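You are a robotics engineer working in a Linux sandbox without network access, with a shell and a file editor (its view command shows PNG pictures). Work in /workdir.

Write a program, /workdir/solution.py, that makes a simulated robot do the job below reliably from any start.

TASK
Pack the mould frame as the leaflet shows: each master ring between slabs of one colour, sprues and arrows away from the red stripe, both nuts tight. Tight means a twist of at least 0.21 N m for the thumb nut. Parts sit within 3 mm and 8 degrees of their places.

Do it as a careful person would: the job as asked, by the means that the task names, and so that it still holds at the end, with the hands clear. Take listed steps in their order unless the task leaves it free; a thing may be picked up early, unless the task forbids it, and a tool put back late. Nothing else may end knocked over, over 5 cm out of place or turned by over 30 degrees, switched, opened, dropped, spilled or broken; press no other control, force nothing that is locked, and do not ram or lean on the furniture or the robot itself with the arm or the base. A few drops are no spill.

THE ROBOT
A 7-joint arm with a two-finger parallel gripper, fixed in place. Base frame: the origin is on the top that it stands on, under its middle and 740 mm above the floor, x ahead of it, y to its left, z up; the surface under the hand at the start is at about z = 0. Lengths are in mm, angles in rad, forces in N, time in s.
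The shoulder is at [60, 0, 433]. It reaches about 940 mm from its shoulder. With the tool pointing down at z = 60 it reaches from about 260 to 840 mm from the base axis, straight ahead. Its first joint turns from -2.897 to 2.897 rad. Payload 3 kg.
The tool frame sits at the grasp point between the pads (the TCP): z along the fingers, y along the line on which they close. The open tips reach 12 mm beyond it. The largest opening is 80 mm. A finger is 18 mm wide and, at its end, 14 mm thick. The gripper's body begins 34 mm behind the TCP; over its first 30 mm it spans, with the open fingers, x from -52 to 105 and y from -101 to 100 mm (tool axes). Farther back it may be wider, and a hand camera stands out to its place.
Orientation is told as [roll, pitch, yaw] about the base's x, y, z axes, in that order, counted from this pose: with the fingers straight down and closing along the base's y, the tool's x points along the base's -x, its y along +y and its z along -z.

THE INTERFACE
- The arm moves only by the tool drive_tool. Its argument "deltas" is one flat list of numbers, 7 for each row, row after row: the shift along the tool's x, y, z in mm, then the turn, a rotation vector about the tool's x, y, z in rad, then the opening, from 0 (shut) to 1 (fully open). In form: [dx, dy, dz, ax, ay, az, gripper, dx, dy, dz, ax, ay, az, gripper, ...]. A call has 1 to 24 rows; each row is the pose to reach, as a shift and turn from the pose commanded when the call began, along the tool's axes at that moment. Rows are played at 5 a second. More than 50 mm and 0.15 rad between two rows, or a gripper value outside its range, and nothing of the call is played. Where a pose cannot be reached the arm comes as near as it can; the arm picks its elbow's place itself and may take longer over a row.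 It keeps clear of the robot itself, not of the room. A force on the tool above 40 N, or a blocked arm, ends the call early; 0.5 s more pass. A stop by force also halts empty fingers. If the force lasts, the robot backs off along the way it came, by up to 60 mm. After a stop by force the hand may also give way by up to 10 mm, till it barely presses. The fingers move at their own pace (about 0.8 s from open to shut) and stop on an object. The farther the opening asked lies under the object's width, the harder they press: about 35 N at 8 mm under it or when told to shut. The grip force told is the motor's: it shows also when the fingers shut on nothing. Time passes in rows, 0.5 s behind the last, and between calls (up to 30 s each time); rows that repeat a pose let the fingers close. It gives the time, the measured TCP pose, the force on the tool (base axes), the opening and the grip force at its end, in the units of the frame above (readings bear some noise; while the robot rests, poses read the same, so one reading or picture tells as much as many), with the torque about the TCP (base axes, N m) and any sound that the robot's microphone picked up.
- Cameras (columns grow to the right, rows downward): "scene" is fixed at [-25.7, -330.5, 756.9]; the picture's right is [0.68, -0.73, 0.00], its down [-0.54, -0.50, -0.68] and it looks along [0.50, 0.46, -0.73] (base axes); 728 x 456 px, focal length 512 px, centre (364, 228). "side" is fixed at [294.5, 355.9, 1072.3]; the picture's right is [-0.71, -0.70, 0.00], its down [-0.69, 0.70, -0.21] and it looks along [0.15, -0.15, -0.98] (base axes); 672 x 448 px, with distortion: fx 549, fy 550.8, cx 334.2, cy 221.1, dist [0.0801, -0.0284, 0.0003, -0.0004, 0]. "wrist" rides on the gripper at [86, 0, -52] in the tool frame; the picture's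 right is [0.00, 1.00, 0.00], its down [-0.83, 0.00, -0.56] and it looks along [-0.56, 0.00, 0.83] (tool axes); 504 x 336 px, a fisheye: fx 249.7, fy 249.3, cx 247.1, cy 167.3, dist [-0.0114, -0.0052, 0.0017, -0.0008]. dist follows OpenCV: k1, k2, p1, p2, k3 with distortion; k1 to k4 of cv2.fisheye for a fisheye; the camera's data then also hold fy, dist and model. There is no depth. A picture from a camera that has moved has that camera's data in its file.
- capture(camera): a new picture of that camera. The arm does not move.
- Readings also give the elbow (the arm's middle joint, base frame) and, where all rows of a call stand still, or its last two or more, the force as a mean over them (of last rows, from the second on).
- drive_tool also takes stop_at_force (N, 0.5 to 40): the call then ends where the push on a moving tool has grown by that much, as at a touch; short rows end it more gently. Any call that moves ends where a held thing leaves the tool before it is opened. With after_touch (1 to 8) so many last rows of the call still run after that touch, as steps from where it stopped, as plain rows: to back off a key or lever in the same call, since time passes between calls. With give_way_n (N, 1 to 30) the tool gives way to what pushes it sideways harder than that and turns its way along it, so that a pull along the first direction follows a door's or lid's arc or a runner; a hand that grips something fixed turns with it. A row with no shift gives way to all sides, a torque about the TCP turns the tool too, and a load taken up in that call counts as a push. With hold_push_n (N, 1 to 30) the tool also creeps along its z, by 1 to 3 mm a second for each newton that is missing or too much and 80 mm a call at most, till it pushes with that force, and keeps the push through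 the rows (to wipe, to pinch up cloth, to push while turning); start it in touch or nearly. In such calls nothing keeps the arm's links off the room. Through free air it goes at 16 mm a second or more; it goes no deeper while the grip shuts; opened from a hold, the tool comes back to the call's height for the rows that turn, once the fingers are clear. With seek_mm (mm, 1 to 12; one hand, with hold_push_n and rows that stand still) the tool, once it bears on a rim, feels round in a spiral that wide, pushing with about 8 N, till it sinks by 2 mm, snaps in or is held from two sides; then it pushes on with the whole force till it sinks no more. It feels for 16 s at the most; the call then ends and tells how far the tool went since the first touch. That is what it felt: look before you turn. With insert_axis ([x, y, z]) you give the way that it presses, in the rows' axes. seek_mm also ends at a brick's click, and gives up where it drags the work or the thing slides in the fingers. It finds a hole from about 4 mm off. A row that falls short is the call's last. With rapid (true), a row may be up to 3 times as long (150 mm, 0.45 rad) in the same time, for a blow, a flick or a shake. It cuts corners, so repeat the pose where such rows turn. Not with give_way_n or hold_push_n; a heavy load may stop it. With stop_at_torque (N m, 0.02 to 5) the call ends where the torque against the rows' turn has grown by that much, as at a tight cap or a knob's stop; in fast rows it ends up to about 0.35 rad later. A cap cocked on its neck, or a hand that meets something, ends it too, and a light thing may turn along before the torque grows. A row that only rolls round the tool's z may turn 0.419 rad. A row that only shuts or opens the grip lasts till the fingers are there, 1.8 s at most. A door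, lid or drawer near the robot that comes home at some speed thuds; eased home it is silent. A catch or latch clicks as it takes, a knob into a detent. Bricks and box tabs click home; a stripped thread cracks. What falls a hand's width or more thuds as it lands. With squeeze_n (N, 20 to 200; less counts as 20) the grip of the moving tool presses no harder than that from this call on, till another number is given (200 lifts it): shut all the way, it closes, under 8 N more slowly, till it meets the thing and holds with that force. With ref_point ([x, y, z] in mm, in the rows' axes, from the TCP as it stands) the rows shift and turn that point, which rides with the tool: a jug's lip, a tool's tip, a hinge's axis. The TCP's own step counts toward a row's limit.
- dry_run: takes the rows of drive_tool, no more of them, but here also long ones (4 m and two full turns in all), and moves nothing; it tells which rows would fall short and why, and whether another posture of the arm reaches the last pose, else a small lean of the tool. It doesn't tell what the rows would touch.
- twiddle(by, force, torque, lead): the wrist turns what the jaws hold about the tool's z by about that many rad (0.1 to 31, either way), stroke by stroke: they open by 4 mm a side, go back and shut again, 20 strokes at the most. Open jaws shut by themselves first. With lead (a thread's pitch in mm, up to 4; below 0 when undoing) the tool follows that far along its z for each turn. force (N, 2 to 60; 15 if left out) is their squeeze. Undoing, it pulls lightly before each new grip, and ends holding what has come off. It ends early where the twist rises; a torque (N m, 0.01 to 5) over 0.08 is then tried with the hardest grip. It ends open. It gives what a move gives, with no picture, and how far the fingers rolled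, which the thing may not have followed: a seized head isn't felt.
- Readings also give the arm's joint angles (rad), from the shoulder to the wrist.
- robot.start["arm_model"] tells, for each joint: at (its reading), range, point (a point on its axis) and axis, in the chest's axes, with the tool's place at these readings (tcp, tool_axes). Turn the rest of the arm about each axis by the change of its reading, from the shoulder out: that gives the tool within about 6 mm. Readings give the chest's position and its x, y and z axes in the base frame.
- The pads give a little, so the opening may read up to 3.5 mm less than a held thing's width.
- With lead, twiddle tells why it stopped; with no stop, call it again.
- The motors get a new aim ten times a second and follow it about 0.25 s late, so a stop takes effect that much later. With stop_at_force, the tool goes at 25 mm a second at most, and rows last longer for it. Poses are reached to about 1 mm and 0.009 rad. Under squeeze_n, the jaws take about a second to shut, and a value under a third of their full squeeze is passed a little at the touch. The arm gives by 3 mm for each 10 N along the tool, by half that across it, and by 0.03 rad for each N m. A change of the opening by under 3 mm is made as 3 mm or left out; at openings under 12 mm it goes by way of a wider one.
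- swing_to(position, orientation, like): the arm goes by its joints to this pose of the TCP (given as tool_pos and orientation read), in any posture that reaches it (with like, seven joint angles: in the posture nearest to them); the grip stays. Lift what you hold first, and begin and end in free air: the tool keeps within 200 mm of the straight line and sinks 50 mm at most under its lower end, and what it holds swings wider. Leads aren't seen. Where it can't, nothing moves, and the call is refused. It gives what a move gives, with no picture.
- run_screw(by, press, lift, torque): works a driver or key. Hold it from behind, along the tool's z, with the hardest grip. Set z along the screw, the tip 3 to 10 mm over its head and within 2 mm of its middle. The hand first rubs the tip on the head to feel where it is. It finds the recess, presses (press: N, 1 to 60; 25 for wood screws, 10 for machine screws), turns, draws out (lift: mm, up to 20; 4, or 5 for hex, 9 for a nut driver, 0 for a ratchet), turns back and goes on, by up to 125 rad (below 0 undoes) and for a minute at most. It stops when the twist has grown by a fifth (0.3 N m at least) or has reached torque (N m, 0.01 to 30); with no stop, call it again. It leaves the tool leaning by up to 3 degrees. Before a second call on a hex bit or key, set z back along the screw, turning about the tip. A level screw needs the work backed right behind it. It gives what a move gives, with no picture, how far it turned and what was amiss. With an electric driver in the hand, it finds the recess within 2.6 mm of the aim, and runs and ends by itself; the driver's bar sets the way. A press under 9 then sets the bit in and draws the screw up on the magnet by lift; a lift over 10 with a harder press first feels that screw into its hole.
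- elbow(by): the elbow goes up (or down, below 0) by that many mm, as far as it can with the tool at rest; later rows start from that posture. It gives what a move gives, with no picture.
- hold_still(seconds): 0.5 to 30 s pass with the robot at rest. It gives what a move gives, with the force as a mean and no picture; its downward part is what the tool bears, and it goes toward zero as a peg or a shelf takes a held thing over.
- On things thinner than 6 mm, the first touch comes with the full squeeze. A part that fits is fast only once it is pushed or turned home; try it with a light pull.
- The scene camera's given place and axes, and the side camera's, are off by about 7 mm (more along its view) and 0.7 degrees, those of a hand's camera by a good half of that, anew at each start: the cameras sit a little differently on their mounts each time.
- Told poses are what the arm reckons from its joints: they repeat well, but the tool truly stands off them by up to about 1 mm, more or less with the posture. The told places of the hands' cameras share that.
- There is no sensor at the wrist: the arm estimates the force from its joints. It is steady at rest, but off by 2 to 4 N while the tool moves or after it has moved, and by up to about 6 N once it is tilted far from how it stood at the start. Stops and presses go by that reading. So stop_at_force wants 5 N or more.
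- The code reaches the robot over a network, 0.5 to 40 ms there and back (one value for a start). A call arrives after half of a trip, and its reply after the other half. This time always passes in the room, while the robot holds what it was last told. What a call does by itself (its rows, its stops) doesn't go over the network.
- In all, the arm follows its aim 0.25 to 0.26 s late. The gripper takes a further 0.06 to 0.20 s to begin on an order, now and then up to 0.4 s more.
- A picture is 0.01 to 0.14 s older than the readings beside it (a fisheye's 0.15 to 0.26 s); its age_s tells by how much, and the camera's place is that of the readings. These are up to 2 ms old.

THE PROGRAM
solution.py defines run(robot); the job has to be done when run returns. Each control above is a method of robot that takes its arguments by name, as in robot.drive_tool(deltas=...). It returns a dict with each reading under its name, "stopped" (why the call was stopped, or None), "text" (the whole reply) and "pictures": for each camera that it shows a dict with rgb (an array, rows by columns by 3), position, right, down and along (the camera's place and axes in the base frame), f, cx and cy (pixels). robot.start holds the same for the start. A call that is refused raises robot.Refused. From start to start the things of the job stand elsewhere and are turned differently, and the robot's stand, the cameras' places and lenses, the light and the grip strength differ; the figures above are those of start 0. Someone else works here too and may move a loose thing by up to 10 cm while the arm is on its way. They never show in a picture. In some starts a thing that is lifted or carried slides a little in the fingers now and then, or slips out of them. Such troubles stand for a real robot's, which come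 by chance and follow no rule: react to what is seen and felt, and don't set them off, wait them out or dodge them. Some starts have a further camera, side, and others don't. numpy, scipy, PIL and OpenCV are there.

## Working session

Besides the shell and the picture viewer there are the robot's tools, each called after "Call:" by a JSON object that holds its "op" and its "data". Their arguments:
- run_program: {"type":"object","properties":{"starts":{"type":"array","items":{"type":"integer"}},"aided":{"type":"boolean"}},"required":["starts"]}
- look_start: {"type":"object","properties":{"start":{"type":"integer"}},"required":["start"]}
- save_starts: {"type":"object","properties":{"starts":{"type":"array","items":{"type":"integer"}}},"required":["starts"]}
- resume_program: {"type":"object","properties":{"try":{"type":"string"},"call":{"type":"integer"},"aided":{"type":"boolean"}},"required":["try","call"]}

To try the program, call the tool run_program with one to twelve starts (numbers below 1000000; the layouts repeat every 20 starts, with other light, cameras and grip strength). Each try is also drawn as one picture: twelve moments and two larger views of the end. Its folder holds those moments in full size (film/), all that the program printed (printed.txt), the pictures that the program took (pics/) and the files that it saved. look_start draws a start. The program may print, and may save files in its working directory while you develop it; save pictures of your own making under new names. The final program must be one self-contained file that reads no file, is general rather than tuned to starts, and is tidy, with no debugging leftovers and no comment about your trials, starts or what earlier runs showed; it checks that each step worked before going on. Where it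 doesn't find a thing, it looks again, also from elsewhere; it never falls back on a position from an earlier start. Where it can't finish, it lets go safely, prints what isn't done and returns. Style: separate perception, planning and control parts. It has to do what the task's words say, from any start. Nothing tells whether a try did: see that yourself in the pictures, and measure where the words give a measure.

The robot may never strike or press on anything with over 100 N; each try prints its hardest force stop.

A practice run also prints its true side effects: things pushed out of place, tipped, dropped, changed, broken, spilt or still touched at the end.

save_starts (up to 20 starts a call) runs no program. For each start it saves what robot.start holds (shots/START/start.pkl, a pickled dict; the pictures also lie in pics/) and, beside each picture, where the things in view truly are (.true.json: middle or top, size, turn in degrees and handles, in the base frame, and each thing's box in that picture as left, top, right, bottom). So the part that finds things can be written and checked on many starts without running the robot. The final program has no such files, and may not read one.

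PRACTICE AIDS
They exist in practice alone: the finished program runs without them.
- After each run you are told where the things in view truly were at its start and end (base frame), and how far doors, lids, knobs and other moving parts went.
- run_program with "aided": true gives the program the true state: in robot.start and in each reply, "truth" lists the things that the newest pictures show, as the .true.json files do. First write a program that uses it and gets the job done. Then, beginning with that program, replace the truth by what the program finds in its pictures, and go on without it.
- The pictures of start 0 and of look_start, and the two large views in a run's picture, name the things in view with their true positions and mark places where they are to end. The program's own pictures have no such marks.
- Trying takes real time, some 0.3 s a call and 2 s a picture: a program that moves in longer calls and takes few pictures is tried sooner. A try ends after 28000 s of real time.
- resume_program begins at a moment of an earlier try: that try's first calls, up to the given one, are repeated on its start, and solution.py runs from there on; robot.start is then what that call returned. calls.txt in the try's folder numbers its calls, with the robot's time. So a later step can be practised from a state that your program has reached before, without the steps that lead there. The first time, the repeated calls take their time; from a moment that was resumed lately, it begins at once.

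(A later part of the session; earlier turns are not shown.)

Call:
{"op": "run_program", "data": {"starts": [2000,2001,2002,2003,2004,2005,2006,2007,2008,2009,2010,2011]}}

```text
start 2000: the program ran to its end; ended at 1264 s after 832 calls; force stops 0; side effects: none; picture: runs/052_start2000/film.png
truly, at the start (base frame, mm): guide pin middle [744.0, 278.0, 23.0], turned 43.0 degrees; guide pin middle [700.0, 238.0, 23.0], turned 43.0 degrees; window frame middle [235.0, 15.0, 6.0], turned -135.0 degrees; window frame middle [333.0, -85.0, 6.0], turned -129.0 degrees; pink rubber bed middle [508.0, 389.0, 6.0], turned -99.0 degrees; pink rubber cover middle [681.0, 325.0, 6.0], turned -137.0 degrees; master ring middle [441.0, 310.0, 5.0], turned 104.0 degrees; orange rubber bed middle [631.0, 391.0, 6.0], turned -138.0 degrees; orange rubber cover middle [749.0, 405.0, 6.0], turned -162.0 degrees; master ring middle [414.0, 234.0, 5.0], turned 135.0 degrees; blue rubber bed middle [539.0, 505.0, 6.0], turned -168.0 degrees; blue rubber cover middle [623.0, 258.0, 6.0], turned -133.0 degrees; master ring middle [364.0, 172.0, 5.0], turned 105.0 degrees; press plate middle [592.0, 69.0, 14.0], turned -133.0 degrees; thumb nut middle [482.0, -87.0, 8.0], turned 61.0 degrees; thumb nut middle [409.0, -151.0, 8.0], turned 82.0 degrees
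truly, at the end (base frame, mm): guide pin middle [450.0, 64.0, 24.0], turned 35.0 degrees; guide pin middle [545.0, 241.0, 24.0], turned 55.0 degrees; window frame middle [498.0, 153.0, 32.0], turned -135.0 degrees; window frame middle [498.0, 153.0, 20.0], turned -135.0 degrees; pink rubber bed middle [539.0, 194.0, 20.0], turned -135.0 degrees; pink rubber cover middle [539.0, 195.0, 32.0], turned -135.0 degrees; master ring middle [542.0, 191.0, 26.0], turned -135.0 degrees; orange rubber bed middle [498.0, 153.0, 20.0], turned -135.0 degrees; orange rubber cover middle [498.0, 153.0, 32.0], turned -135.0 degrees; master ring middle [501.0, 150.0, 26.0], turned -136.0 degrees; blue rubber bed middle [457.0, 112.0, 20.0], turned -135.0 degrees; blue rubber cover middle [456.0, 113.0, 32.0], turned -135.0 degrees; master ring middle [460.0, 109.0, 26.0], turned -135.0 degrees; press plate middle [498.0, 153.0, 52.0], turned -135.0 degrees; thumb nut middle [430.0, 85.0, 52.0], turned -81.0 degrees; thumb nut middle [566.0, 221.0, 52.0], turned -65.0 degrees
The mould frame is packed and both nuts are tight.

start 2001: the program ran to its end; ended at 1108 s after 800 calls; force stops 0; side effects: none; picture: runs/052_start2001/film.png
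truly, at the start (base frame, mm): guide pin middle [739.0, 236.0, 23.0], turned 47.0 degrees; guide pin middle [699.0, 192.0, 23.0], turned 47.0 degrees; window frame middle [270.0, 17.0, 6.0], turned -137.0 degrees; window frame middle [342.0, -67.0, 6.0], turned -135.0 degrees; pink rubber bed middle [444.0, 356.0, 6.0], turned -151.0 degrees; pink rubber cover middle [696.0, 314.0, 6.0], turned -122.0 degrees; master ring middle [535.0, 316.0, 5.0], turned 132.0 degrees; orange rubber bed middle [551.0, 394.0, 6.0], turned -139.0 degrees; orange rubber cover middle [832.0, 290.0, 6.0], turned -172.0 degrees; master ring middle [393.0, 257.0, 5.0], turned 117.0 degrees; blue rubber bed middle [758.0, 364.0, 6.0], turned -106.0 degrees; blue rubber cover middle [631.0, 254.0, 6.0], turned -133.0 degrees; master ring middle [359.0, 164.0, 5.0], turned 110.0 degrees; press plate middle [577.0, 57.0, 14.0], turned -139.0 degrees; thumb nut middle [458.0, -74.0, 8.0], turned 54.0 degrees; thumb nut middle [435.0, -169.0, 8.0], turned 47.0 degrees
truly, at the end (base frame, mm): guide pin middle [450.0, 64.0, 24.0], turned 35.0 degrees; guide pin middle [545.0, 241.0, 24.0], turned 55.0 degrees; window frame middle [497.0, 153.0, 32.0], turned -135.0 degrees; window frame middle [498.0, 153.0, 20.0], turned -135.0 degrees; pink rubber bed middle [539.0, 194.0, 20.0], turned -135.0 degrees; pink rubber cover middle [538.0, 194.0, 32.0], turned -135.0 degrees; master ring middle [459.0, 108.0, 26.0], turned -135.0 degrees; orange rubber bed middle [498.0, 153.0, 20.0], turned -135.0 degrees; orange rubber cover middle [498.0, 153.0, 32.0], turned -135.0 degrees; master ring middle [542.0, 191.0, 26.0], turned -135.0 degrees; blue rubber bed middle [456.0, 112.0, 20.0],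 turned -135.0 degrees; blue rubber cover middle [456.0, 112.0, 32.0], turned -135.0 degrees; master ring middle [501.0, 150.0, 26.0], turned -136.0 degrees; press plate middle [498.0, 153.0, 52.0], turned -135.0 degrees; thumb nut middle [566.0, 221.0, 52.0], turned -66.0 degrees; thumb nut middle [430.0, 85.0, 52.0], turned -136.0 degrees
The mould frame is packed and both nuts are tight.

start 2002: the program ran to its end; ended at 1069 s after 764 calls; force stops 0; side effects: none; picture: runs/052_start2002/film.png
truly, at the start (base frame, mm): guide pin middle [793.0, 184.0, 23.0], turned 42.0 degrees; guide pin middle [749.0, 144.0, 23.0], turned 42.0 degrees; window frame middle [253.0, 6.0, 6.0], turned -153.0 degrees; window frame middle [375.0, -112.0, 6.0], turned -138.0 degrees; pink rubber bed middle [546.0, 346.0, 6.0], turned -101.0 degrees; pink rubber cover middle [716.0, 278.0, 6.0], turned -132.0 degrees; master ring middle [496.0, 279.0, 5.0], turned 106.0 degrees; orange rubber bed middle [589.0, 428.0, 6.0], turned -168.0 degrees; orange rubber cover middle [785.0, 319.0, 6.0], turned -158.0 degrees; master ring middle [458.0, 195.0, 5.0], turned 119.0 degrees; blue rubber bed middle [666.0, 357.0, 6.0], turned -135.0 degrees; blue rubber cover middle [665.0, 233.0, 6.0], turned -134.0 degrees; master ring middle [420.0, 134.0, 5.0], turned 125.0 degrees; press plate middle [601.0, 22.0, 14.0], turned -135.0 degrees; thumb nut middle [515.0, -107.0, 8.0], turned 36.0 degrees; thumb nut middle [423.0, -188.0, 8.0], turned 31.0 degrees
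truly, at the end (base frame, mm): guide pin middle [486.0, 29.0, 24.0], turned 33.0 degrees; guide pin middle [581.0, 205.0, 24.0], turned 56.0 degrees; window frame middle [533.0, 117.0, 32.0], turned -135.0 degrees; window frame middle [533.0, 117.0, 20.0], turned -135.0 degrees; pink rubber bed middle [574.0, 158.0, 20.0], turned -135.0 degrees; pink rubber cover middle [574.0, 158.0, 32.0], turned -135.0 degrees; master ring middle [577.0, 155.0, 26.0], turned -135.0 degrees; orange rubber bed middle [533.0, 117.0, 20.0], turned -135.0 degrees; orange rubber cover middle [533.0, 117.0, 32.0], turned -135.0 degrees; master ring middle [536.0, 114.0, 26.0], turned -135.0 degrees; blue rubber bed middle [492.0, 76.0, 20.0], turned -135.0 degrees; blue rubber cover middle [492.0, 76.0, 32.0], turned -135.0 degrees; master ring middle [495.0, 73.0, 26.0], turned -134.0 degrees; press plate middle [533.0, 117.0, 52.0], turned -135.0 degrees; thumb nut middle [465.0, 49.0, 52.0], turned -117.0 degrees; thumb nut middle [601.0, 185.0, 52.0], turned -123.0 degrees
The mould frame is packed and both nuts are tight.

start 2003: the program ran to its end; ended at 1454 s after 952 calls; force stops 1, the hardest at 40 N; side effects: none; picture: runs/052_start2003/film.png
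truly, at the start (base frame, mm): guide pin middle [744.0, -361.0, 23.0], turned 26.0 degrees; guide pin middle [690.0, -388.0, 23.0], turned 26.0 degrees; window frame middle [212.0, -175.0, 6.0], turned 180.0 degrees; window frame middle [167.0, -295.0, 6.0], turned -177.0 degrees; pink rubber bed middle [634.0, -155.0, 6.0], turned 165.0 degrees; pink rubber cover middle [709.0, -242.0, 6.0], turned -180.0 degrees; master ring middle [451.0, -79.0, 5.0], turned 72.0 degrees; orange rubber bed middle [582.0, -27.0, 6.0], turned 172.0 degrees; orange rubber cover middle [815.0, -280.0, 6.0], turned 165.0 degrees; master ring middle [486.0, -145.0, 5.0], turned 54.0 degrees; blue rubber bed middle [754.0, -72.0, 6.0], turned -159.0 degrees; blue rubber cover middle [642.0, -243.0, 6.0], turned -170.0 degrees; master ring middle [402.0, -138.0, 5.0], turned 94.0 degrees; press plate middle [460.0, -370.0, 14.0], turned 175.0 degrees; thumb nut middle [307.0, -384.0, 8.0], turned 2.0 degrees; thumb nut middle [192.0, -408.0, 8.0], turned -16.0 degrees
truly, at the end (base frame, mm): guide pin middle [364.0, -273.0, 24.0], turned -40.0 degrees; guide pin middle [556.0, -215.0, 24.0], turned 55.0 degrees; window frame middle [460.0, -243.0, 32.0], turned 180.0 degrees; window frame middle [460.0, -243.0, 20.0], turned 180.0 degrees; pink rubber bed middle [518.0, -243.0, 20.0], turned 179.0 degrees; pink rubber cover middle [518.0, -243.0, 32.0], turned 180.0 degrees; orange rubber bed middle [460.0, -244.0, 20.0], turned 180.0 degrees; orange rubber cover middle [460.0, -243.0, 32.0], turned 180.0 degrees; master ring middle [518.0, -248.0, 26.0], turned -180.0 degrees; blue rubber bed middle [402.0, -243.0, 20.0], turned 180.0 degrees; blue rubber cover middle [402.0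, -243.0, 32.0], turned 180.0 degrees; press plate middle [461.0, -243.0, 52.0], turned 180.0 degrees; thumb nut middle [556.0, -244.0, 52.0], turned -121.0 degrees; thumb nut middle [364.0, -244.0, 52.0], turned 172.0 degrees; frame base plate middle [460.0, -244.0, 29.0], turned -180.0 degrees; mould frame leaflet middle [460.0, -538.0, 133.0], turned 180.0 degrees
pink bed: stopped in row 4: the held thing left the tool; the commanded pose is now the measured one
window frame: stopped in row 6: the force on the tool changed by as much as was asked; the commanded pose now lies on the row's line, as far along as the tool got
blue cover: stopped in row 4: the held thing left the tool; the commanded pose is now the measured one
thumb nut: stopped in row 15: the held thing left the tool; the commanded pose is now the measured one
thumb nut: stopped in row 7: the force on the tool changed by as much as was asked; the commanded pose now lies on the row's line, as far along as the tool got
thumb nut: stopped in row 2: the force on the tool passed its limit at 40 N (the readings are from after the stop); the commanded pose is now the measured one
The mould frame is packed and both nuts are tight.

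start 2004: the program ran to its end; ended at 1298 s after 471 calls; force stops 0; side effects: none; picture: runs/052_start2004/film.png
truly, at the start (base frame, mm): guide pin middle [820.0, 219.0, 23.0], turned 53.0 degrees; guide pin middle [784.0, 172.0, 23.0], turned 53.0 degrees; window frame middle [236.0, 11.0, 6.0], turned -129.0 degrees; window frame middle [369.0, -121.0, 6.0], turned -138.0 degrees; pink rubber bed middle [476.0, 302.0, 6.0], turned -121.0 degrees; pink rubber cover middle [744.0, 273.0, 6.0], turned -143.0 degrees; master ring middle [428.0, 250.0, 5.0], turned 127.0 degrees; orange rubber bed middle [562.0, 378.0, 6.0], turned -121.0 degrees; orange rubber cover middle [797.0, 336.0, 6.0], turned -164.0 degrees; master ring middle [463.0, 215.0, 5.0], turned 140.0 degrees; blue rubber bed middle [645.0, 460.0, 6.0], turned -169.0 degrees; blue rubber cover middle [696.0, 217.0, 6.0], turned -133.0 degrees; master ring middle [365.0, 121.0, 5.0], turned 158.0 degrees; press plate middle [612.0, 17.0, 14.0], turned -131.0 degrees; thumb nut middle [514.0, -132.0, 8.0], turned 58.0 degrees; thumb nut middle [415.0, -190.0, 8.0], turned 58.0 degrees
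truly, at the end (base frame, mm): guide pin middle [580.0, 206.0, 24.0], turned 38.0 degrees; guide pin middle [486.0, 29.0, 24.0], turned 39.0 degrees; window frame middle [236.0, 11.0, 6.0], turned -129.0 degrees; window frame middle [369.0, -121.0, 6.0], turned -138.0 degrees; pink rubber bed middle [476.0, 302.0, 6.0], turned -121.0 degrees; pink rubber cover middle [744.0, 273.0, 6.0], turned -143.0 degrees; master ring middle [428.0, 250.0, 5.0], turned 127.0 degrees; orange rubber bed middle [562.0, 378.0, 6.0], turned -121.0 degrees; orange rubber cover middle [797.0, 336.0, 6.0], turned -164.0 degrees; master ring middle [463.0, 215.0, 5.0], turned 140.0 degrees; blue rubber bed middle [645.0, 460.0, 6.0], turned -169.0 degrees; blue rubber cover middle [696.0, 217.0, 6.0], turned -133.0 degrees; master ring middle [365.0, 121.0, 5.0], turned 158.0 degrees; press plate middle [612.0, 17.0, 14.0], turned -131.0 degrees; thumb nut middle [514.0, -132.0, 8.0], turned 58.0 degrees; thumb nut middle [415.0, -190.0, 8.0], turned 58.0 degrees
guide pin: the fingers are empty
guide pin: the guide pin does not go in
Stopped: no window frame is to be found. Not done: window frame, pink bed, orange bed, blue bed, master ring, master ring, master ring, window frame, pink cover, orange cover, blue cover, press plate, thumb nut, thumb nut.

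start 2005: the program ran to its end; ended at 994 s after 735 calls; force stops 0; side effects: none; picture: runs/052_start2005/film.png
truly, at the start (base frame, mm): guide pin middle [722.0, -333.0, 23.0], turned 25.0 degrees; guide pin middle [667.0, -359.0, 23.0], turned 25.0 degrees; window frame middle [317.0, -66.0, 6.0], turned -179.0 degrees; window frame middle [182.0, -242.0, 6.0], turned 151.0 degrees; pink rubber bed middle [612.0, -118.0, 6.0], turned 168.0 degrees; pink rubber cover middle [706.0, -239.0, 6.0], turned -174.0 degrees; master ring middle [530.0, -129.0, 5.0], turned 86.0 degrees; orange rubber bed middle [728.0, -92.0, 6.0], turned 167.0 degrees; orange rubber cover middle [837.0, -271.0, 6.0], turned 157.0 degrees; master ring middle [455.0, -152.0, 5.0], turned 95.0 degrees; blue rubber bed middle [815.0, -140.0, 6.0], turned -161.0 degrees; blue rubber cover middle [640.0, -251.0, 6.0], turned -178.0 degrees; master ring middle [374.0, -155.0, 5.0], turned 87.0 degrees; press plate middle [460.0, -374.0, 14.0], turned 180.0 degrees; thumb nut middle [271.0, -369.0, 8.0], turned 1.0 degrees; thumb nut middle [193.0, -429.0, 8.0], turned 12.0 degrees
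truly, at the end (base frame, mm): guide pin middle [364.0, -273.0, 24.0], turned 5.0 degrees; guide pin middle [556.0, -215.0, 24.0], turned 25.0 degrees; window frame middle [461.0, -244.0, 32.0], turned 180.0 degrees; window frame middle [460.0, -244.0, 20.0], turned 180.0 degrees; pink rubber bed middle [518.0, -244.0, 20.0], turned 180.0 degrees; pink rubber cover middle [519.0, -243.0, 32.0], turned -180.0 degrees; master ring middle [460.0, -248.0, 26.0], turned -180.0 degrees; orange rubber bed middle [460.0, -244.0, 20.0], turned 180.0 degrees; orange rubber cover middle [460.0, -244.0, 32.0], turned -180.0 degrees; master ring middle [519.0, -248.0, 26.0], turned 180.0 degrees; blue rubber bed middle [402.0, -244.0, 20.0], turned 180.0 degrees; blue rubber cover middle [402.0, -244.0, 32.0], turned 180.0 degrees; master ring middle [402.0, -249.0, 26.0], turned 180.0 degrees; press plate middle [461.0, -244.0, 52.0], turned 180.0 degrees; thumb nut middle [556.0, -244.0, 52.0], turned -134.0 degrees; thumb nut middle [364.0, -244.0, 52.0], turned 179.0 degrees
The mould frame is packed and both nuts are tight.

start 2006: the program ran to its end; ended at 1104 s after 792 calls; force stops 0; side effects: none; picture: runs/052_start2006/film.png
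truly, at the start (base frame, mm): guide pin middle [749.0, 205.0, 23.0], turned 30.0 degrees; guide pin middle [697.0, 175.0, 23.0], turned 30.0 degrees; window frame middle [237.0, 25.0, 6.0], turned -131.0 degrees; window frame middle [344.0, -82.0, 6.0], turned -140.0 degrees; pink rubber bed middle [398.0, 372.0, 6.0], turned -133.0 degrees; pink rubber cover middle [770.0, 294.0, 6.0], turned -96.0 degrees; master ring middle [460.0, 323.0, 5.0], turned 126.0 degrees; orange rubber bed middle [526.0, 370.0, 6.0], turned -146.0 degrees; orange rubber cover middle [787.0, 405.0, 6.0], turned -154.0 degrees; master ring middle [438.0, 223.0, 5.0], turned 118.0 degrees; blue rubber bed middle [590.0, 480.0, 6.0], turned -145.0 degrees; blue rubber cover middle [625.0, 277.0, 6.0], turned -120.0 degrees; master ring middle [352.0, 168.0, 5.0], turned 166.0 degrees; press plate middle [583.0, 55.0, 14.0], turned -136.0 degrees; thumb nut middle [495.0, -83.0, 8.0], turned 50.0 degrees; thumb nut middle [431.0, -172.0, 8.0], turned 43.0 degrees
truly, at the end (base frame, mm): guide pin middle [450.0, 64.0, 24.0], turned 20.0 degrees; guide pin middle [545.0, 241.0, 24.0], turned 40.0 degrees; window frame middle [498.0, 153.0, 32.0], turned -135.0 degrees; window frame middle [497.0, 153.0, 20.0], turned -135.0 degrees; pink rubber bed middle [538.0, 194.0, 20.0], turned -135.0 degrees; pink rubber cover middle [538.0, 194.0, 32.0], turned -135.0 degrees; master ring middle [500.0, 150.0, 26.0], turned -135.0 degrees; orange rubber bed middle [497.0, 153.0, 20.0], turned -135.0 degrees; orange rubber cover middle [497.0, 153.0, 32.0], turned -135.0 degrees; master ring middle [459.0, 109.0, 26.0], turned -135.0 degrees; blue rubber bed middle [456.0, 111.0, 20.0],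 turned -135.0 degrees; blue rubber cover middle [456.0, 112.0, 32.0], turned -135.0 degrees; master ring middle [541.0, 190.0, 26.0], turned -134.0 degrees; press plate middle [497.0, 153.0, 52.0], turned -135.0 degrees; thumb nut middle [430.0, 85.0, 52.0], turned -94.0 degrees; thumb nut middle [565.0, 221.0, 52.0], turned -120.0 degrees
window frame: stopped in row 2: the held thing left the tool; the commanded pose is now the measured one
window frame: the fingers are empty
The mould frame is packed and both nuts are tight.

start 2007: the program ran to its end; ended at 1058 s after 774 calls; force stops 0; side effects: none; picture: runs/052_start2007/film.png
truly, at the start (base frame, mm): guide pin middle [708.0, -396.0, 23.0], turned -28.0 degrees; guide pin middle [655.0, -368.0, 23.0], turned -28.0 degrees; window frame middle [278.0, -33.0, 6.0], turned 176.0 degrees; window frame middle [174.0, -247.0, 6.0], turned 164.0 degrees; pink rubber bed middle [612.0, -85.0, 6.0], turned -177.0 degrees; pink rubber cover middle [720.0, -263.0, 6.0], turned 177.0 degrees; master ring middle [531.0, -97.0, 5.0], turned 94.0 degrees; orange rubber bed middle [710.0, -165.0, 6.0], turned -163.0 degrees; orange rubber cover middle [825.0, -272.0, 6.0], turned 161.0 degrees; master ring middle [459.0, -122.0, 5.0], turned 60.0 degrees; blue rubber bed middle [808.0, -53.0, 6.0], turned 142.0 degrees; blue rubber cover middle [646.0, -258.0, 6.0], turned 178.0 degrees; master ring middle [376.0, -140.0, 5.0], turned 84.0 degrees; press plate middle [480.0, -374.0, 14.0], turned 176.0 degrees; thumb nut middle [299.0, -390.0, 8.0], turned -2.0 degrees; thumb nut middle [177.0, -387.0, 8.0], turned -14.0 degrees
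truly, at the end (base frame, mm): guide pin middle [364.0, -273.0, 24.0], turned -41.0 degrees; guide pin middle [556.0, -215.0, 24.0], turned -20.0 degrees; window frame middle [460.0, -244.0, 32.0], turned -180.0 degrees; window frame middle [460.0, -244.0, 20.0], turned -180.0 degrees; pink rubber bed middle [518.0, -244.0, 20.0], turned -180.0 degrees; pink rubber cover middle [518.0, -243.0, 32.0], turned -180.0 degrees; master ring middle [460.0, -248.0, 26.0], turned 180.0 degrees; orange rubber bed middle [460.0, -244.0, 20.0], turned -180.0 degrees; orange rubber cover middle [461.0, -244.0, 32.0], turned 180.0 degrees; master ring middle [518.0, -248.0, 26.0], turned -180.0 degrees; blue rubber bed middle [402.0, -244.0, 20.0], turned -180.0 degrees; blue rubber cover middle [402.0, -244.0, 32.0], turned -180.0 degrees; master ring middle [402.0, -248.0, 26.0], turned 179.0 degrees; press plate middle [461.0, -244.0, 52.0], turned 180.0 degrees; thumb nut middle [556.0, -244.0, 52.0], turned -140.0 degrees; thumb nut middle [364.0, -244.0, 52.0], turned -165.0 degrees
The mould frame is packed and both nuts are tight.

start 2008: the program ran to its end; ended at 1158 s after 816 calls; force stops 0; side effects: none; picture: runs/052_start2008/film.png
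truly, at the start (base frame, mm): guide pin middle [358.0, 749.0, 23.0], turned 88.0 degrees; guide pin middle [355.0, 689.0, 23.0], turned 88.0 degrees; window frame middle [54.0, 315.0, 6.0], turned -90.0 degrees; window frame middle [275.0, 192.0, 6.0], turned -80.0 degrees; pink rubber bed middle [91.0, 626.0, 6.0], turned -60.0 degrees; pink rubber cover middle [279.0, 706.0, 6.0], turned -96.0 degrees; master ring middle [75.0, 506.0, 5.0], turned 146.0 degrees; orange rubber bed middle [121.0, 714.0, 6.0], turned -93.0 degrees; orange rubber cover middle [274.0, 787.0, 6.0], turned -124.0 degrees; master ring middle [155.0, 468.0, 5.0], turned -171.0 degrees; blue rubber bed middle [120.0, 813.0, 6.0], turned -105.0 degrees; blue rubber cover middle [265.0, 628.0, 6.0], turned -87.0 degrees; master ring middle [128.0, 364.0, 5.0], turned -176.0 degrees; press plate middle [364.0, 442.0, 14.0], turned -87.0 degrees; thumb nut middle [371.0, 294.0, 8.0], turned 89.0 degrees; thumb nut middle [388.0, 240.0, 8.0], turned 77.0 degrees
truly, at the end (base frame, mm): guide pin middle [272.0, 364.0, 24.0], turned 20.0 degrees; guide pin middle [214.0, 556.0, 24.0], turned 70.0 degrees; window frame middle [243.0, 461.0, 32.0], turned -90.0 degrees; window frame middle [243.0, 461.0, 20.0], turned -90.0 degrees; pink rubber bed middle [243.0, 519.0, 20.0], turned -90.0 degrees; pink rubber cover middle [243.0, 519.0, 32.0], turned -90.0 degrees; master ring middle [247.0, 519.0, 26.0], turned -90.0 degrees; orange rubber bed middle [244.0, 461.0, 20.0], turned -90.0 degrees; orange rubber cover middle [244.0, 461.0, 32.0], turned -90.0 degrees; master ring middle [248.0, 461.0, 26.0], turned -90.0 degrees; blue rubber bed middle [244.0, 403.0, 20.0], turned -90.0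 degrees; blue rubber cover middle [243.0, 403.0, 32.0], turned -90.0 degrees; master ring middle [248.0, 403.0, 26.0], turned -90.0 degrees; press plate middle [244.0, 461.0, 52.0], turned -90.0 degrees; thumb nut middle [243.0, 556.0, 52.0], turned -26.0 degrees; thumb nut middle [244.0, 364.0, 52.0], turned -64.0 degrees
The mould frame is packed and both nuts are tight.

start 2009: the program ran to its end; ended at 1081 s after 797 calls; force stops 0; side effects: none; picture: runs/052_start2009/film.png
truly, at the start (base frame, mm): guide pin middle [762.0, 244.0, 23.0], turned 45.0 degrees; guide pin middle [719.0, 201.0, 23.0], turned 45.0 degrees; window frame middle [233.0, 71.0, 6.0], turned -134.0 degrees; window frame middle [315.0, -54.0, 6.0], turned -138.0 degrees; pink rubber bed middle [465.0, 392.0, 6.0], turned -103.0 degrees; pink rubber cover middle [676.0, 334.0, 6.0], turned -154.0 degrees; master ring middle [414.0, 301.0, 5.0], turned 139.0 degrees; orange rubber bed middle [589.0, 444.0, 6.0], turned -141.0 degrees; orange rubber cover middle [781.0, 411.0, 6.0], turned -120.0 degrees; master ring middle [419.0, 226.0, 5.0], turned 156.0 degrees; blue rubber bed middle [654.0, 503.0, 6.0], turned -109.0 degrees; blue rubber cover middle [647.0, 263.0, 6.0], turned -134.0 degrees; master ring middle [339.0, 188.0, 5.0], turned 129.0 degrees; press plate middle [583.0, 44.0, 14.0], turned -135.0 degrees; thumb nut middle [473.0, -75.0, 8.0], turned 58.0 degrees; thumb nut middle [413.0, -145.0, 8.0], turned 64.0 degrees
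truly, at the end (base frame, mm): guide pin middle [451.0, 64.0, 24.0], turned 36.0 degrees; guide pin middle [545.0, 242.0, 24.0], turned 55.0 degrees; window frame middle [498.0, 153.0, 32.0], turned -135.0 degrees; window frame middle [498.0, 153.0, 20.0], turned -135.0 degrees; pink rubber bed middle [539.0, 194.0, 20.0], turned -135.0 degrees; pink rubber cover middle [539.0, 195.0, 32.0], turned -135.0 degrees; master ring middle [542.0, 191.0, 26.0], turned -135.0 degrees; orange rubber bed middle [498.0, 153.0, 20.0], turned -135.0 degrees; orange rubber cover middle [498.0, 153.0, 32.0], turned -135.0 degrees; master ring middle [460.0, 109.0, 26.0], turned -135.0 degrees; blue rubber bed middle [457.0, 112.0, 20.0], turned -135.0 degrees; blue rubber cover middle [457.0, 112.0, 32.0], turned -135.0 degrees; master ring middle [501.0, 150.0, 26.0], turned -135.0 degrees; press plate middle [498.0, 154.0, 52.0], turned -135.0 degrees; thumb nut middle [566.0, 221.0, 52.0], turned -68.0 degrees; thumb nut middle [430.0, 85.0, 52.0], turned -75.0 degrees
blue bed: the blue bed is gone from its place
The mould frame is packed and both nuts are tight.

start 2010: the program ran to its end; ended at 1131 s after 815 calls; force stops 0; side effects: none; picture: runs/052_start2010/film.png
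truly, at the start (base frame, mm): guide pin middle [832.0, 217.0, 23.0], turned 19.0 degrees; guide pin middle [775.0, 197.0, 23.0], turned 19.0 degrees; window frame middle [273.0, 19.0, 6.0], turned -104.0 degrees; window frame middle [365.0, -132.0, 6.0], turned -130.0 degrees; pink rubber bed middle [542.0, 361.0, 6.0], turned -132.0 degrees; pink rubber cover middle [727.0, 298.0, 6.0], turned -129.0 degrees; master ring middle [500.0, 261.0, 5.0], turned 119.0 degrees; orange rubber bed middle [656.0, 349.0, 6.0], turned -155.0 degrees; orange rubber cover middle [837.0, 307.0, 6.0], turned -134.0 degrees; master ring middle [459.0, 176.0, 5.0], turned 138.0 degrees; blue rubber bed middle [772.0, 429.0, 6.0], turned -144.0 degrees; blue rubber cover middle [661.0, 240.0, 6.0], turned -129.0 degrees; master ring middle [382.0, 141.0, 5.0], turned 157.0 degrees; press plate middle [620.0, 25.0, 14.0], turned -137.0 degrees; thumb nut middle [517.0, -115.0, 8.0], turned 39.0 degrees; thumb nut middle [460.0, -185.0, 8.0], turned 82.0 degrees
truly, at the end (base frame, mm): guide pin middle [486.0, 29.0, 24.0], turned -40.0 degrees; guide pin middle [581.0, 206.0, 24.0], turned 25.0 degrees; window frame middle [533.0, 118.0, 32.0], turned -135.0 degrees; window frame middle [533.0, 118.0, 20.0], turned -135.0 degrees; pink rubber bed middle [574.0, 159.0, 20.0], turned -135.0 degrees; pink rubber cover middle [574.0, 159.0, 32.0], turned -135.0 degrees; master ring middle [536.0, 115.0, 26.0], turned -135.0 degrees; orange rubber bed middle [533.0, 118.0, 20.0], turned -135.0 degrees; orange rubber cover middle [533.0, 118.0, 32.0], turned -135.0 degrees; master ring middle [495.0, 74.0, 26.0], turned -135.0 degrees; blue rubber bed middle [492.0, 77.0, 20.0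], turned -135.0 degrees; blue rubber cover middle [492.0, 77.0, 32.0], turned -135.0 degrees; master ring middle [577.0, 156.0, 26.0], turned -135.0 degrees; press plate middle [533.0, 118.0, 52.0], turned -135.0 degrees; thumb nut middle [601.0, 185.0, 52.0], turned -97.0 degrees; thumb nut middle [465.0, 49.0, 52.0], turned -78.0 degrees
The mould frame is packed and both nuts are tight.

start 2011: the program ran to its end; ended at 1054 s after 783 calls; force stops 0; side effects: none; picture: runs/052_start2011/film.png
truly, at the start (base frame, mm): guide pin middle [780.0, 209.0, 23.0], turned 42.0 degrees; guide pin middle [735.0, 169.0, 23.0], turned 42.0 degrees; window frame middle [256.0, -1.0, 6.0], turned -116.0 degrees; window frame middle [366.0, -129.0, 6.0], turned -134.0 degrees; pink rubber bed middle [487.0, 350.0, 6.0], turned -117.0 degrees; pink rubber cover middle [733.0, 293.0, 6.0], turned -137.0 degrees; master ring middle [561.0, 283.0, 5.0], turned 125.0 degrees; orange rubber bed middle [547.0, 429.0, 6.0], turned -172.0 degrees; orange rubber cover middle [773.0, 356.0, 6.0], turned -112.0 degrees; master ring middle [487.0, 236.0, 5.0], turned 164.0 degrees; blue rubber bed middle [631.0, 480.0, 6.0], turned -106.0 degrees; blue rubber cover middle [681.0, 220.0, 6.0], turned -128.0 degrees; master ring middle [421.0, 204.0, 5.0], turned 110.0 degrees; press plate middle [640.0, 45.0, 14.0], turned -134.0 degrees; thumb nut middle [517.0, -131.0, 8.0], turned 52.0 degrees; thumb nut middle [469.0, -204.0, 8.0], turned 31.0 degrees
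truly, at the end (base frame, mm): guide pin middle [486.0, 29.0, 24.0], turned 35.0 degrees; guide pin middle [580.0, 206.0, 24.0], turned 55.0 degrees; window frame middle [533.0, 118.0, 32.0], turned -135.0 degrees; window frame middle [533.0, 118.0, 20.0], turned -135.0 degrees; pink rubber bed middle [574.0, 159.0, 20.0], turned -135.0 degrees; pink rubber cover middle [574.0, 159.0, 32.0], turned -135.0 degrees; master ring middle [496.0, 74.0, 26.0], turned -136.0 degrees; orange rubber bed middle [533.0, 118.0, 20.0], turned -135.0 degrees; orange rubber cover middle [533.0, 118.0, 32.0], turned -135.0 degrees; master ring middle [536.0, 114.0, 26.0], turned -135.0 degrees; blue rubber bed middle [492.0, 77.0, 20.0], turned -135.0 degrees; blue rubber cover middle [492.0, 77.0, 32.0], turned -135.0 degrees; master ring middle [577.0, 156.0, 26.0], turned -136.0 degrees; press plate middle [533.0, 118.0, 52.0], turned -135.0 degrees; thumb nut middle [465.0, 50.0, 52.0], turned -98.0 degrees; thumb nut middle [601.0, 185.0, 52.0], turned -153.0 degrees
The mould frame is packed and both nuts are tight.
```

```bash
cd /workdir; ls runs/052_start2004/pics | wc -l; python3 - <<'E'
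import cv2,glob,numpy as np
f=sorted(glob.glob('/workdir/runs/052_start2004/pics/*wrist.png'));print(len(f),f[:2])
idx=[0,1,2,7,8,9,10,11,40]
ims=[cv2.putText(cv2.imread(f[i]),f[i][-13:-10],(5,20),0,.6,(0,255,255)) for i in idx]
cv2.imwrite('tmp/a.png',np.vstack([np.hstack(ims[i:i+3]) for i in range(0,9,3)]))
E
cat dev/track.py dev/util.py
```

```text
256
126 ['/workdir/runs/052_start2004/pics/000_wrist.png', '/workdir/runs/052_start2004/pics/005_wrist.png']
"""track.py run_start : base pose over the pictures of a final-build run"""
from util import *
import json,os
s=loaddbg()
def views(run):
    d=rundir(run);st=pickle.load(open('/workdir/shots/%s/start.pkl'%run.split('_')[1],'rb'))
    class R: start=st
    j=s.Job(R);j.arm.view_of(st['pictures']['wrist']);m=j.arm.mount;V={}
    for f in sorted(glob.glob(d+'/pics/*_wrist.png'),key=lambda f:int(os.path.basename(f).split('_')[0])):
        p=json.load(open(f[:-3]+'json'));p['rgb']=cv2.imread(f)[:,:,::-1].copy();V[int(os.path.basename(f).split('_')[0])]=s.View(p,m,60)
    L=list(V.values());b=s.detect(L[1],s.BASE,j.reach.shoulder,750)[0]
    print('calib',s.calibrate(m,L[2:7],[b]),s._fmt(b.pose))
    return j,V,b
if __name__=='__main__':
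    j,V,b=views(sys.argv[1]);S=s.packing_steps()
    for a in sys.argv[2:]:
        k,n=map(int,a.split(':'));st=s.Stack(s.Thing(s.BASE,np.eye(4)));st.things+=[s.Thing(x.model,x.seat) for x in S[:n]]
        t=s.Thing(st,b.pose)
        for _ in range(2): t=s.refine([V[k]],t,(3,3,0,0,0,.03))
        st2=s.Stack(st.things[0]);st2.things=st.things[:-1]
        top=s.refine([V[k]],s.Thing(S[n-1].model,t.pose@S[n-1].seat),(1,1,2,.03,.03,.03),[s.Thing(st2,t.pose)])
        print(k,n,s._fmt(s.inverse(b.pose)@t.pose),'%.2f'%t.support,top.model.name,s._fmt(s.inverse(t.pose@S[n-1].seat)@top.pose),'%.2f'%top.support)
import numpy as np, cv2, pickle
def sheet(ims,cols,path,scale=1):
    h=max(i.shape[0] for i in ims); w=max(i.shape[1] for i in ims)
    rows=(len(ims)+cols-1)//cols
    S=np.zeros((rows*h,cols*w,3),np.uint8)
    for k,i in enumerate(ims):
        if i.ndim==2: i=np.dstack([i]*3)
        S[k//cols*h:k//cols*h+i.shape[0],k%cols*w:k%cols*w+i.shape[1]]=np.clip(i,0,255)
    if scale!=1: S=cv2.resize(S,None,fx=scale,fy=scale,interpolation=cv2.INTER_CUBIC if scale>1 else cv2.INTER_AREA)
    cv2.imwrite(path,S[:,:,::-1])
import glob,types,sys
def load():
    m=types.ModuleType('sol'); sys.modules['sol']=m
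    src=''.join(open(f).read() for f in sorted(glob.glob('/workdir/src/*.py')))
    open('/workdir/tmp/sol_cat.py','w').write(src)
    exec(compile(src,'/workdir/tmp/sol_cat.py','exec'),m.__dict__); return m
def overlay(s,view,things,sc=2,crop=None,gamma=.75,others=True):
    im=cv2.resize((255*(np.asarray(view.lens['rgb'])/255.)**gamma).astype(np.uint8),None,fx=sc,fy=sc,interpolation=cv2.INTER_CUBIC)
    for k,t in enumerate(things):
        _,px,_=s.visible_edges(view,t,[o for o in things if o is not t] if others else ())
        for p in px: cv2.circle(im,tuple(((p+.5)*sc*16-8).astype(int)),12,[(0,255,0),(255,0,0),(0,255,255),(255,255,0)][k%4],-1,cv2.LINE_AA,4)
    if crop is not None:
        x,y,w,h=[int(v*sc) for v in crop]; x=min(max(x-w//2,0),im.shape[1]-w);y=min(max(y-h//2,0),im.shape[0]-h); im=im[y:y+h,x:x+w]
    return im
np.set_printoptions(suppress=True,precision=2,linewidth=170)
def loaddbg():
    s=load(); exec(open('/workdir/dev/debug.py').read(),s.__dict__); return s
def rundir(n):
    n,_,k=str(n).partition('_');return glob.glob(f'/workdir/runs/{int(n):03d}_start'+(k or '*'))[0]
def pics(s,n):
    d=rundir(n);D=pickle.load(open(d+'/dbg.pkl','rb'))
    import json,os
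    F=sorted(glob.glob(d+'/pics/*_wrist.png'),key=lambda f:int(os.path.basename(f).split('_')[0]))
    J={}
    for f in F:
        j=json.load(open(f[:-3]+'json'));J[(tuple(j['position']),j['age_s'])]=f
    def get(k):
        p=D['pics'][k];m=s.Mount();m.on_tool,m.bias,m.correction=p['mount']
        lens=dict(p['lens']);lens['rgb']=cv2.imread(J[(tuple(lens['position']),lens['age_s'])])[:,:,::-1].copy()
        return s.View(lens,m,p['opening']),[s._unpack(t) for t in p['things'] if t[0]!='leaflet'],p['line']
    get.lines=[p['line'] for p in D['pics']];get.states=D['states']
    return get
```

View /workdir/tmp/a.png

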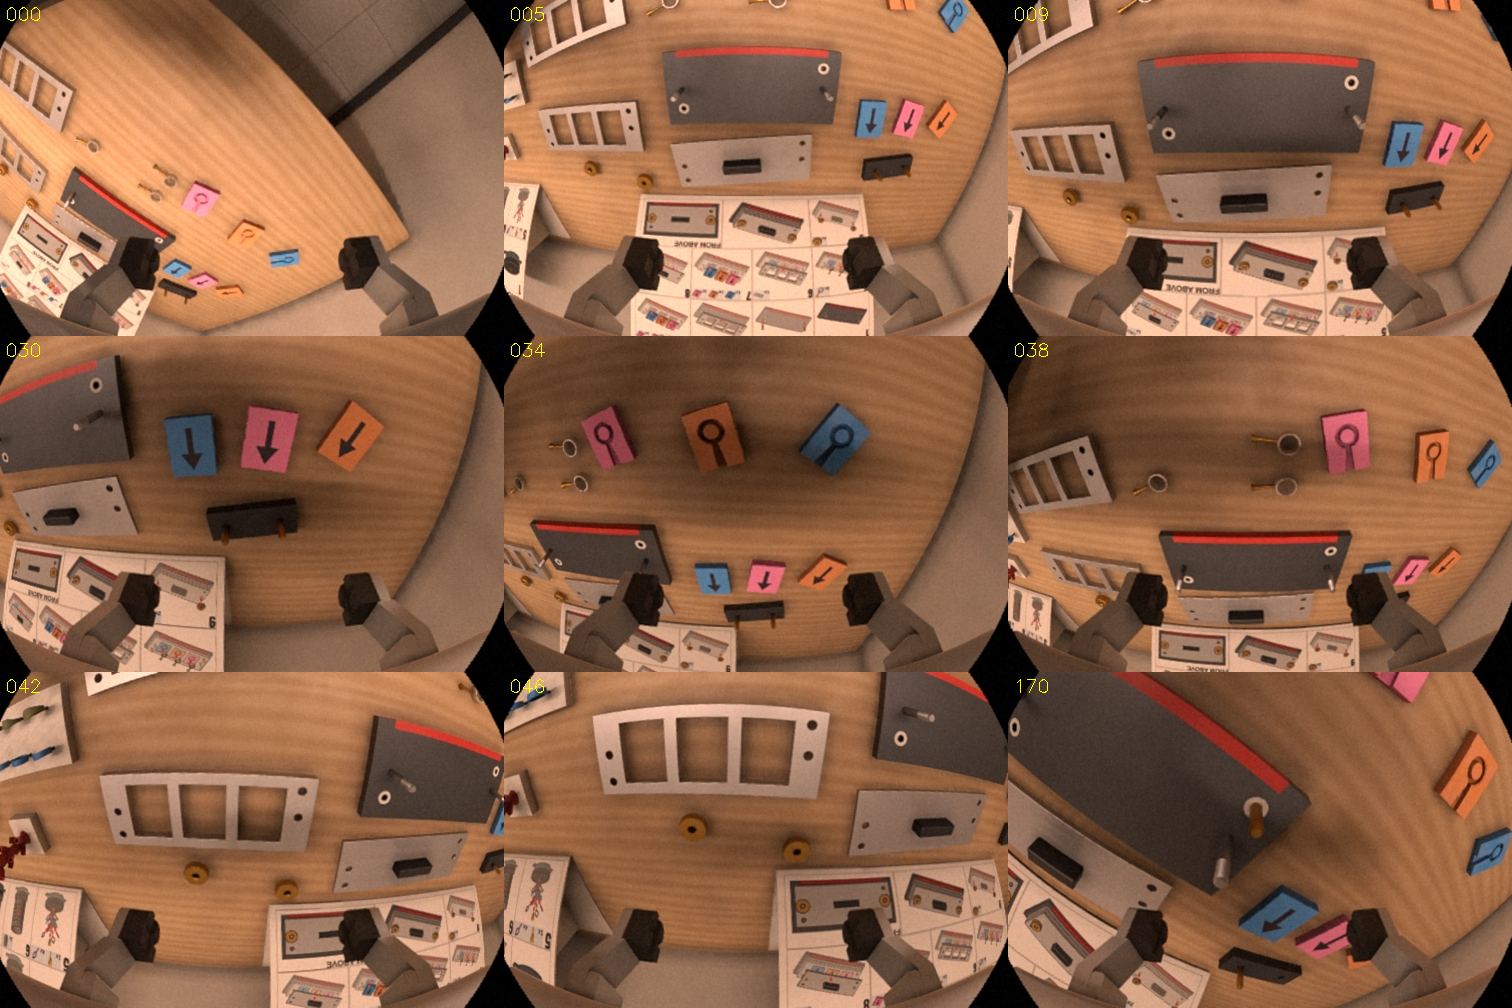

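Call:
{"op": "save_starts", "data": {"starts": [2003,2004]}}

```text
shots/2003: start.pkl, pics/000_scene.true.json, pics/000_wrist.true.json, pics/000_side.true.json
shots/2004: start.pkl, pics/000_scene.true.json, pics/000_wrist.true.json, pics/000_side.true.json
```

```bash
cd /workdir && cat > tmp/tint.py <<'E'
import cv2,glob,numpy as np,sys,os
np.set_printoptions(precision=2,suppress=True,linewidth=170)
def tint(rgb):
    l=np.log(cv2.GaussianBlur(rgb.astype(np.float32),(0,0),.7)+4);return np.dstack([l[...,0]-l[...,1],l[...,2]-l[...,1]])
def old(t):
    wood,s=np.array([.18,-.27]),t[::4,::4].reshape(-1,2)
    for w in (.16,.1,.07,.05):
        n=s[np.linalg.norm(s-wood,axis=1)<w];wood=np.median(n,axis=0) if len(n)>200 else wood
    return wood
if __name__=='__main__':
    d='/workdir/runs/052_start2004/pics/'
    for n in ('000','005','030','034','042','046','170'): print(n,old(tint(cv2.imread(d+n+'_wrist.png')[...,::-1])))
    for n,P in (('046',dict(wood=(150,170),frame=(305,70),plate=(380,140),base=(440,60),nut=(181,153),paper=(400,210))),('030',dict(wood=(350,220),blue=(178,110),pink=(255,90),orange=(335,100),holder=(250,180),wall=(470,230),base=(60,90),plate=(90,170)))):
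        t=tint(cv2.imread(d+n+'_wrist.png')[...,::-1]);f=lambda p:t[p[1]-2:p[1]+3,p[0]-2:p[0]+3].mean((0,1))
        print(n,f(P['wood']),{k:str(f(p)-f(P['wood'])) for k,p in P.items()})
E
python3 tmp/tint.py
```

```text
000 [ 0.26 -0.22]
005 [ 0.25 -0.19]
030 [ 0.28 -0.24]
034 [ 0.29 -0.25]
042 [ 0.25 -0.19]
046 [ 0.25 -0.19]
170 [ 0.24 -0.17]
046 [ 0.44 -0.45] {'wood': '[0. 0.]', 'frame': '[-0.22  0.3 ]', 'plate': '[-0.18  0.29]', 'base': '[-0.22  0.33]', 'nut': '[ 0.08 -0.53]', 'paper': '[-0.19  0.25]'}
030 [ 0.4  -0.44] {'wood': '[0. 0.]', 'blue': '[-0.67  0.62]', 'pink': '[0.38 0.53]', 'orange': '[ 0.27 -0.15]', 'holder': '[-0.12  0.18]', 'wall': '[-0.11  0.2 ]', 'base': '[-0.18  0.33]', 'plate': '[-0.15  0.26]'}
```

Call:
{"op": "save_starts", "data": {"starts": [3000,3001,3002,3003,3004,3005,3006,3007,3008,3009,3010,3011,3012,3013,3014,3015,3016,3017,3018,3019]}}

```text
shots/3000: start.pkl, pics/000_scene.true.json, pics/000_wrist.true.json, pics/000_side.true.json
shots/3001: start.pkl, pics/000_scene.true.json, pics/000_wrist.true.json, pics/000_side.true.json
shots/3002: start.pkl, pics/000_scene.true.json, pics/000_wrist.true.json, pics/000_side.true.json
shots/3003: start.pkl, pics/000_scene.true.json, pics/000_wrist.true.json, pics/000_side.true.json
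shots/3004: start.pkl, pics/000_scene.true.json, pics/000_wrist.true.json, pics/000_side.true.json
shots/3005: start.pkl, pics/000_scene.true.json, pics/000_wrist.true.json, pics/000_side.true.json
shots/3006: start.pkl, pics/000_scene.true.json, pics/000_wrist.true.json, pics/000_side.true.json
shots/3007: start.pkl, pics/000_scene.true.json, pics/000_wrist.true.json, pics/000_side.true.json
shots/3008: start.pkl, pics/000_scene.true.json, pics/000_wrist.true.json, pics/000_side.true.json
shots/3009: start.pkl, pics/000_scene.true.json, pics/000_wrist.true.json, pics/000_side.true.json
shots/3010: start.pkl, pics/000_scene.true.json, pics/000_wrist.true.json, pics/000_side.true.json
shots/3011: start.pkl, pics/000_scene.true.json, pics/000_wrist.true.json, pics/000_side.true.json
shots/3012: start.pkl, pics/000_scene.true.json, pics/000_wrist.true.json, pics/000_side.true.json
shots/3013: start.pkl, pics/000_scene.true.json, pics/000_wrist.true.json, pics/000_side.true.json
shots/3014: start.pkl, pics/000_scene.true.json, pics/000_wrist.true.json, pics/000_side.true.json
shots/3015: start.pkl, pics/000_scene.true.json, pics/000_wrist.true.json, pics/000_side.true.json
shots/3016: start.pkl, pics/000_scene.true.json, pics/000_wrist.true.json, pics/000_side.true.json
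shots/3017: start.pkl, pics/000_scene.true.json, pics/000_wrist.true.json, pics/000_side.true.json
shots/3018: start.pkl, pics/000_scene.true.json, pics/000_wrist.true.json, pics/000_side.true.json
shots/3019: start.pkl, pics/000_scene.true.json, pics/000_wrist.true.json, pics/000_side.true.json
```

Call:
{"op": "save_starts", "data": {"starts": [3020,3021,3022,3023,3024,3025,3026,3027,3028,3029,3030,3031,3032,3033,3034,3035,3036,3037,3038,3039]}}

```text
shots/3020: start.pkl, pics/000_scene.true.json, pics/000_wrist.true.json, pics/000_side.true.json
shots/3021: start.pkl, pics/000_scene.true.json, pics/000_wrist.true.json, pics/000_side.true.json
shots/3022: start.pkl, pics/000_scene.true.json, pics/000_wrist.true.json, pics/000_side.true.json
shots/3023: start.pkl, pics/000_scene.true.json, pics/000_wrist.true.json, pics/000_side.true.json
shots/3024: start.pkl, pics/000_scene.true.json, pics/000_wrist.true.json, pics/000_side.true.json
shots/3025: start.pkl, pics/000_scene.true.json, pics/000_wrist.true.json, pics/000_side.true.json
shots/3026: start.pkl, pics/000_scene.true.json, pics/000_wrist.true.json, pics/000_side.true.json
shots/3027: start.pkl, pics/000_scene.true.json, pics/000_wrist.true.json, pics/000_side.true.json
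shots/3028: start.pkl, pics/000_scene.true.json, pics/000_wrist.true.json, pics/000_side.true.json
shots/3029: start.pkl, pics/000_scene.true.json, pics/000_wrist.true.json, pics/000_side.true.json
shots/3030: start.pkl, pics/000_scene.true.json, pics/000_wrist.true.json, pics/000_side.true.json
shots/3031: start.pkl, pics/000_scene.true.json, pics/000_wrist.true.json, pics/000_side.true.json
shots/3032: start.pkl, pics/000_scene.true.json, pics/000_wrist.true.json, pics/000_side.true.json
shots/3033: start.pkl, pics/000_scene.true.json, pics/000_wrist.true.json, pics/000_side.true.json
shots/3034: start.pkl, pics/000_scene.true.json, pics/000_wrist.true.json, pics/000_side.true.json
shots/3035: start.pkl, pics/000_scene.true.json, pics/000_wrist.true.json, pics/000_side.true.json
shots/3036: start.pkl, pics/000_scene.true.json, pics/000_wrist.true.json, pics/000_side.true.json
shots/3037: start.pkl, pics/000_scene.true.json, pics/000_wrist.true.json, pics/000_side.true.json
shots/3038: start.pkl, pics/000_scene.true.json, pics/000_wrist.true.json, pics/000_side.true.json
shots/3039: start.pkl, pics/000_scene.true.json, pics/000_wrist.true.json, pics/000_side.true.json
```

Call:
{"op": "save_starts", "data": {"starts": [3040,3041,3042,3043,3044,3045,3046,3047,3048,3049,3050,3051,3052,3053,3054,3055,3056,3057,3058,3059]}}

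```text
shots/3040: start.pkl, pics/000_scene.true.json, pics/000_wrist.true.json, pics/000_side.true.json
shots/3041: start.pkl, pics/000_scene.true.json, pics/000_wrist.true.json, pics/000_side.true.json
shots/3042: start.pkl, pics/000_scene.true.json, pics/000_wrist.true.json, pics/000_side.true.json
shots/3043: start.pkl, pics/000_scene.true.json, pics/000_wrist.true.json, pics/000_side.true.json
shots/3044: start.pkl, pics/000_scene.true.json, pics/000_wrist.true.json, pics/000_side.true.json
shots/3045: start.pkl, pics/000_scene.true.json, pics/000_wrist.true.json, pics/000_side.true.json
shots/3046: start.pkl, pics/000_scene.true.json, pics/000_wrist.true.json, pics/000_side.true.json
shots/3047: start.pkl, pics/000_scene.true.json, pics/000_wrist.true.json, pics/000_side.true.json
shots/3048: start.pkl, pics/000_scene.true.json, pics/000_wrist.true.json, pics/000_side.true.json
shots/3049: start.pkl, pics/000_scene.true.json, pics/000_wrist.true.json, pics/000_side.true.json
shots/3050: start.pkl, pics/000_scene.true.json, pics/000_wrist.true.json, pics/000_side.true.json
shots/3051: start.pkl, pics/000_scene.true.json, pics/000_wrist.true.json, pics/000_side.true.json
shots/3052: start.pkl, pics/000_scene.true.json, pics/000_wrist.true.json, pics/000_side.true.json
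shots/3053: start.pkl, pics/000_scene.true.json, pics/000_wrist.true.json, pics/000_side.true.json
shots/3054: start.pkl, pics/000_scene.true.json, pics/000_wrist.true.json, pics/000_side.true.json
shots/3055: start.pkl, pics/000_scene.true.json, pics/000_wrist.true.json, pics/000_side.true.json
shots/3056: start.pkl, pics/000_scene.true.json, pics/000_wrist.true.json, pics/000_side.true.json
shots/3057: start.pkl, pics/000_scene.true.json, pics/000_wrist.true.json, pics/000_side.true.json
shots/3058: start.pkl, pics/000_scene.true.json, pics/000_wrist.true.json, pics/000_side.true.json
shots/3059: start.pkl, pics/000_scene.true.json, pics/000_wrist.true.json, pics/000_side.true.json
```

Call:
{"op": "save_starts", "data": {"starts": [3060,3061,3062,3063,3064,3065,3066,3067,3068,3069,3070,3071,3072,3073,3074,3075,3076,3077,3078,3079]}}

```text
shots/3060: start.pkl, pics/000_scene.true.json, pics/000_wrist.true.json, pics/000_side.true.json
shots/3061: start.pkl, pics/000_scene.true.json, pics/000_wrist.true.json, pics/000_side.true.json
shots/3062: start.pkl, pics/000_scene.true.json, pics/000_wrist.true.json, pics/000_side.true.json
shots/3063: start.pkl, pics/000_scene.true.json, pics/000_wrist.true.json, pics/000_side.true.json
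shots/3064: start.pkl, pics/000_scene.true.json, pics/000_wrist.true.json, pics/000_side.true.json
shots/3065: start.pkl, pics/000_scene.true.json, pics/000_wrist.true.json, pics/000_side.true.json
shots/3066: start.pkl, pics/000_scene.true.json, pics/000_wrist.true.json, pics/000_side.true.json
shots/3067: start.pkl, pics/000_scene.true.json, pics/000_wrist.true.json, pics/000_side.true.json
shots/3068: start.pkl, pics/000_scene.true.json, pics/000_wrist.true.json, pics/000_side.true.json
shots/3069: start.pkl, pics/000_scene.true.json, pics/000_wrist.true.json, pics/000_side.true.json
shots/3070: start.pkl, pics/000_scene.true.json, pics/000_wrist.true.json, pics/000_side.true.json
shots/3071: start.pkl, pics/000_scene.true.json, pics/000_wrist.true.json, pics/000_side.true.json
shots/3072: start.pkl, pics/000_scene.true.json, pics/000_wrist.true.json, pics/000_side.true.json
shots/3073: start.pkl, pics/000_scene.true.json, pics/000_wrist.true.json, pics/000_side.true.json
shots/3074: start.pkl, pics/000_scene.true.json, pics/000_wrist.true.json, pics/000_side.true.json
shots/3075: start.pkl, pics/000_scene.true.json, pics/000_wrist.true.json, pics/000_side.true.json
shots/3076: start.pkl, pics/000_scene.true.json, pics/000_wrist.true.json, pics/000_side.true.json
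shots/3077: start.pkl, pics/000_scene.true.json, pics/000_wrist.true.json, pics/000_side.true.json
shots/3078: start.pkl, pics/000_scene.true.json, pics/000_wrist.true.json, pics/000_side.true.json
shots/3079: start.pkl, pics/000_scene.true.json, pics/000_wrist.true.json, pics/000_side.true.json
```

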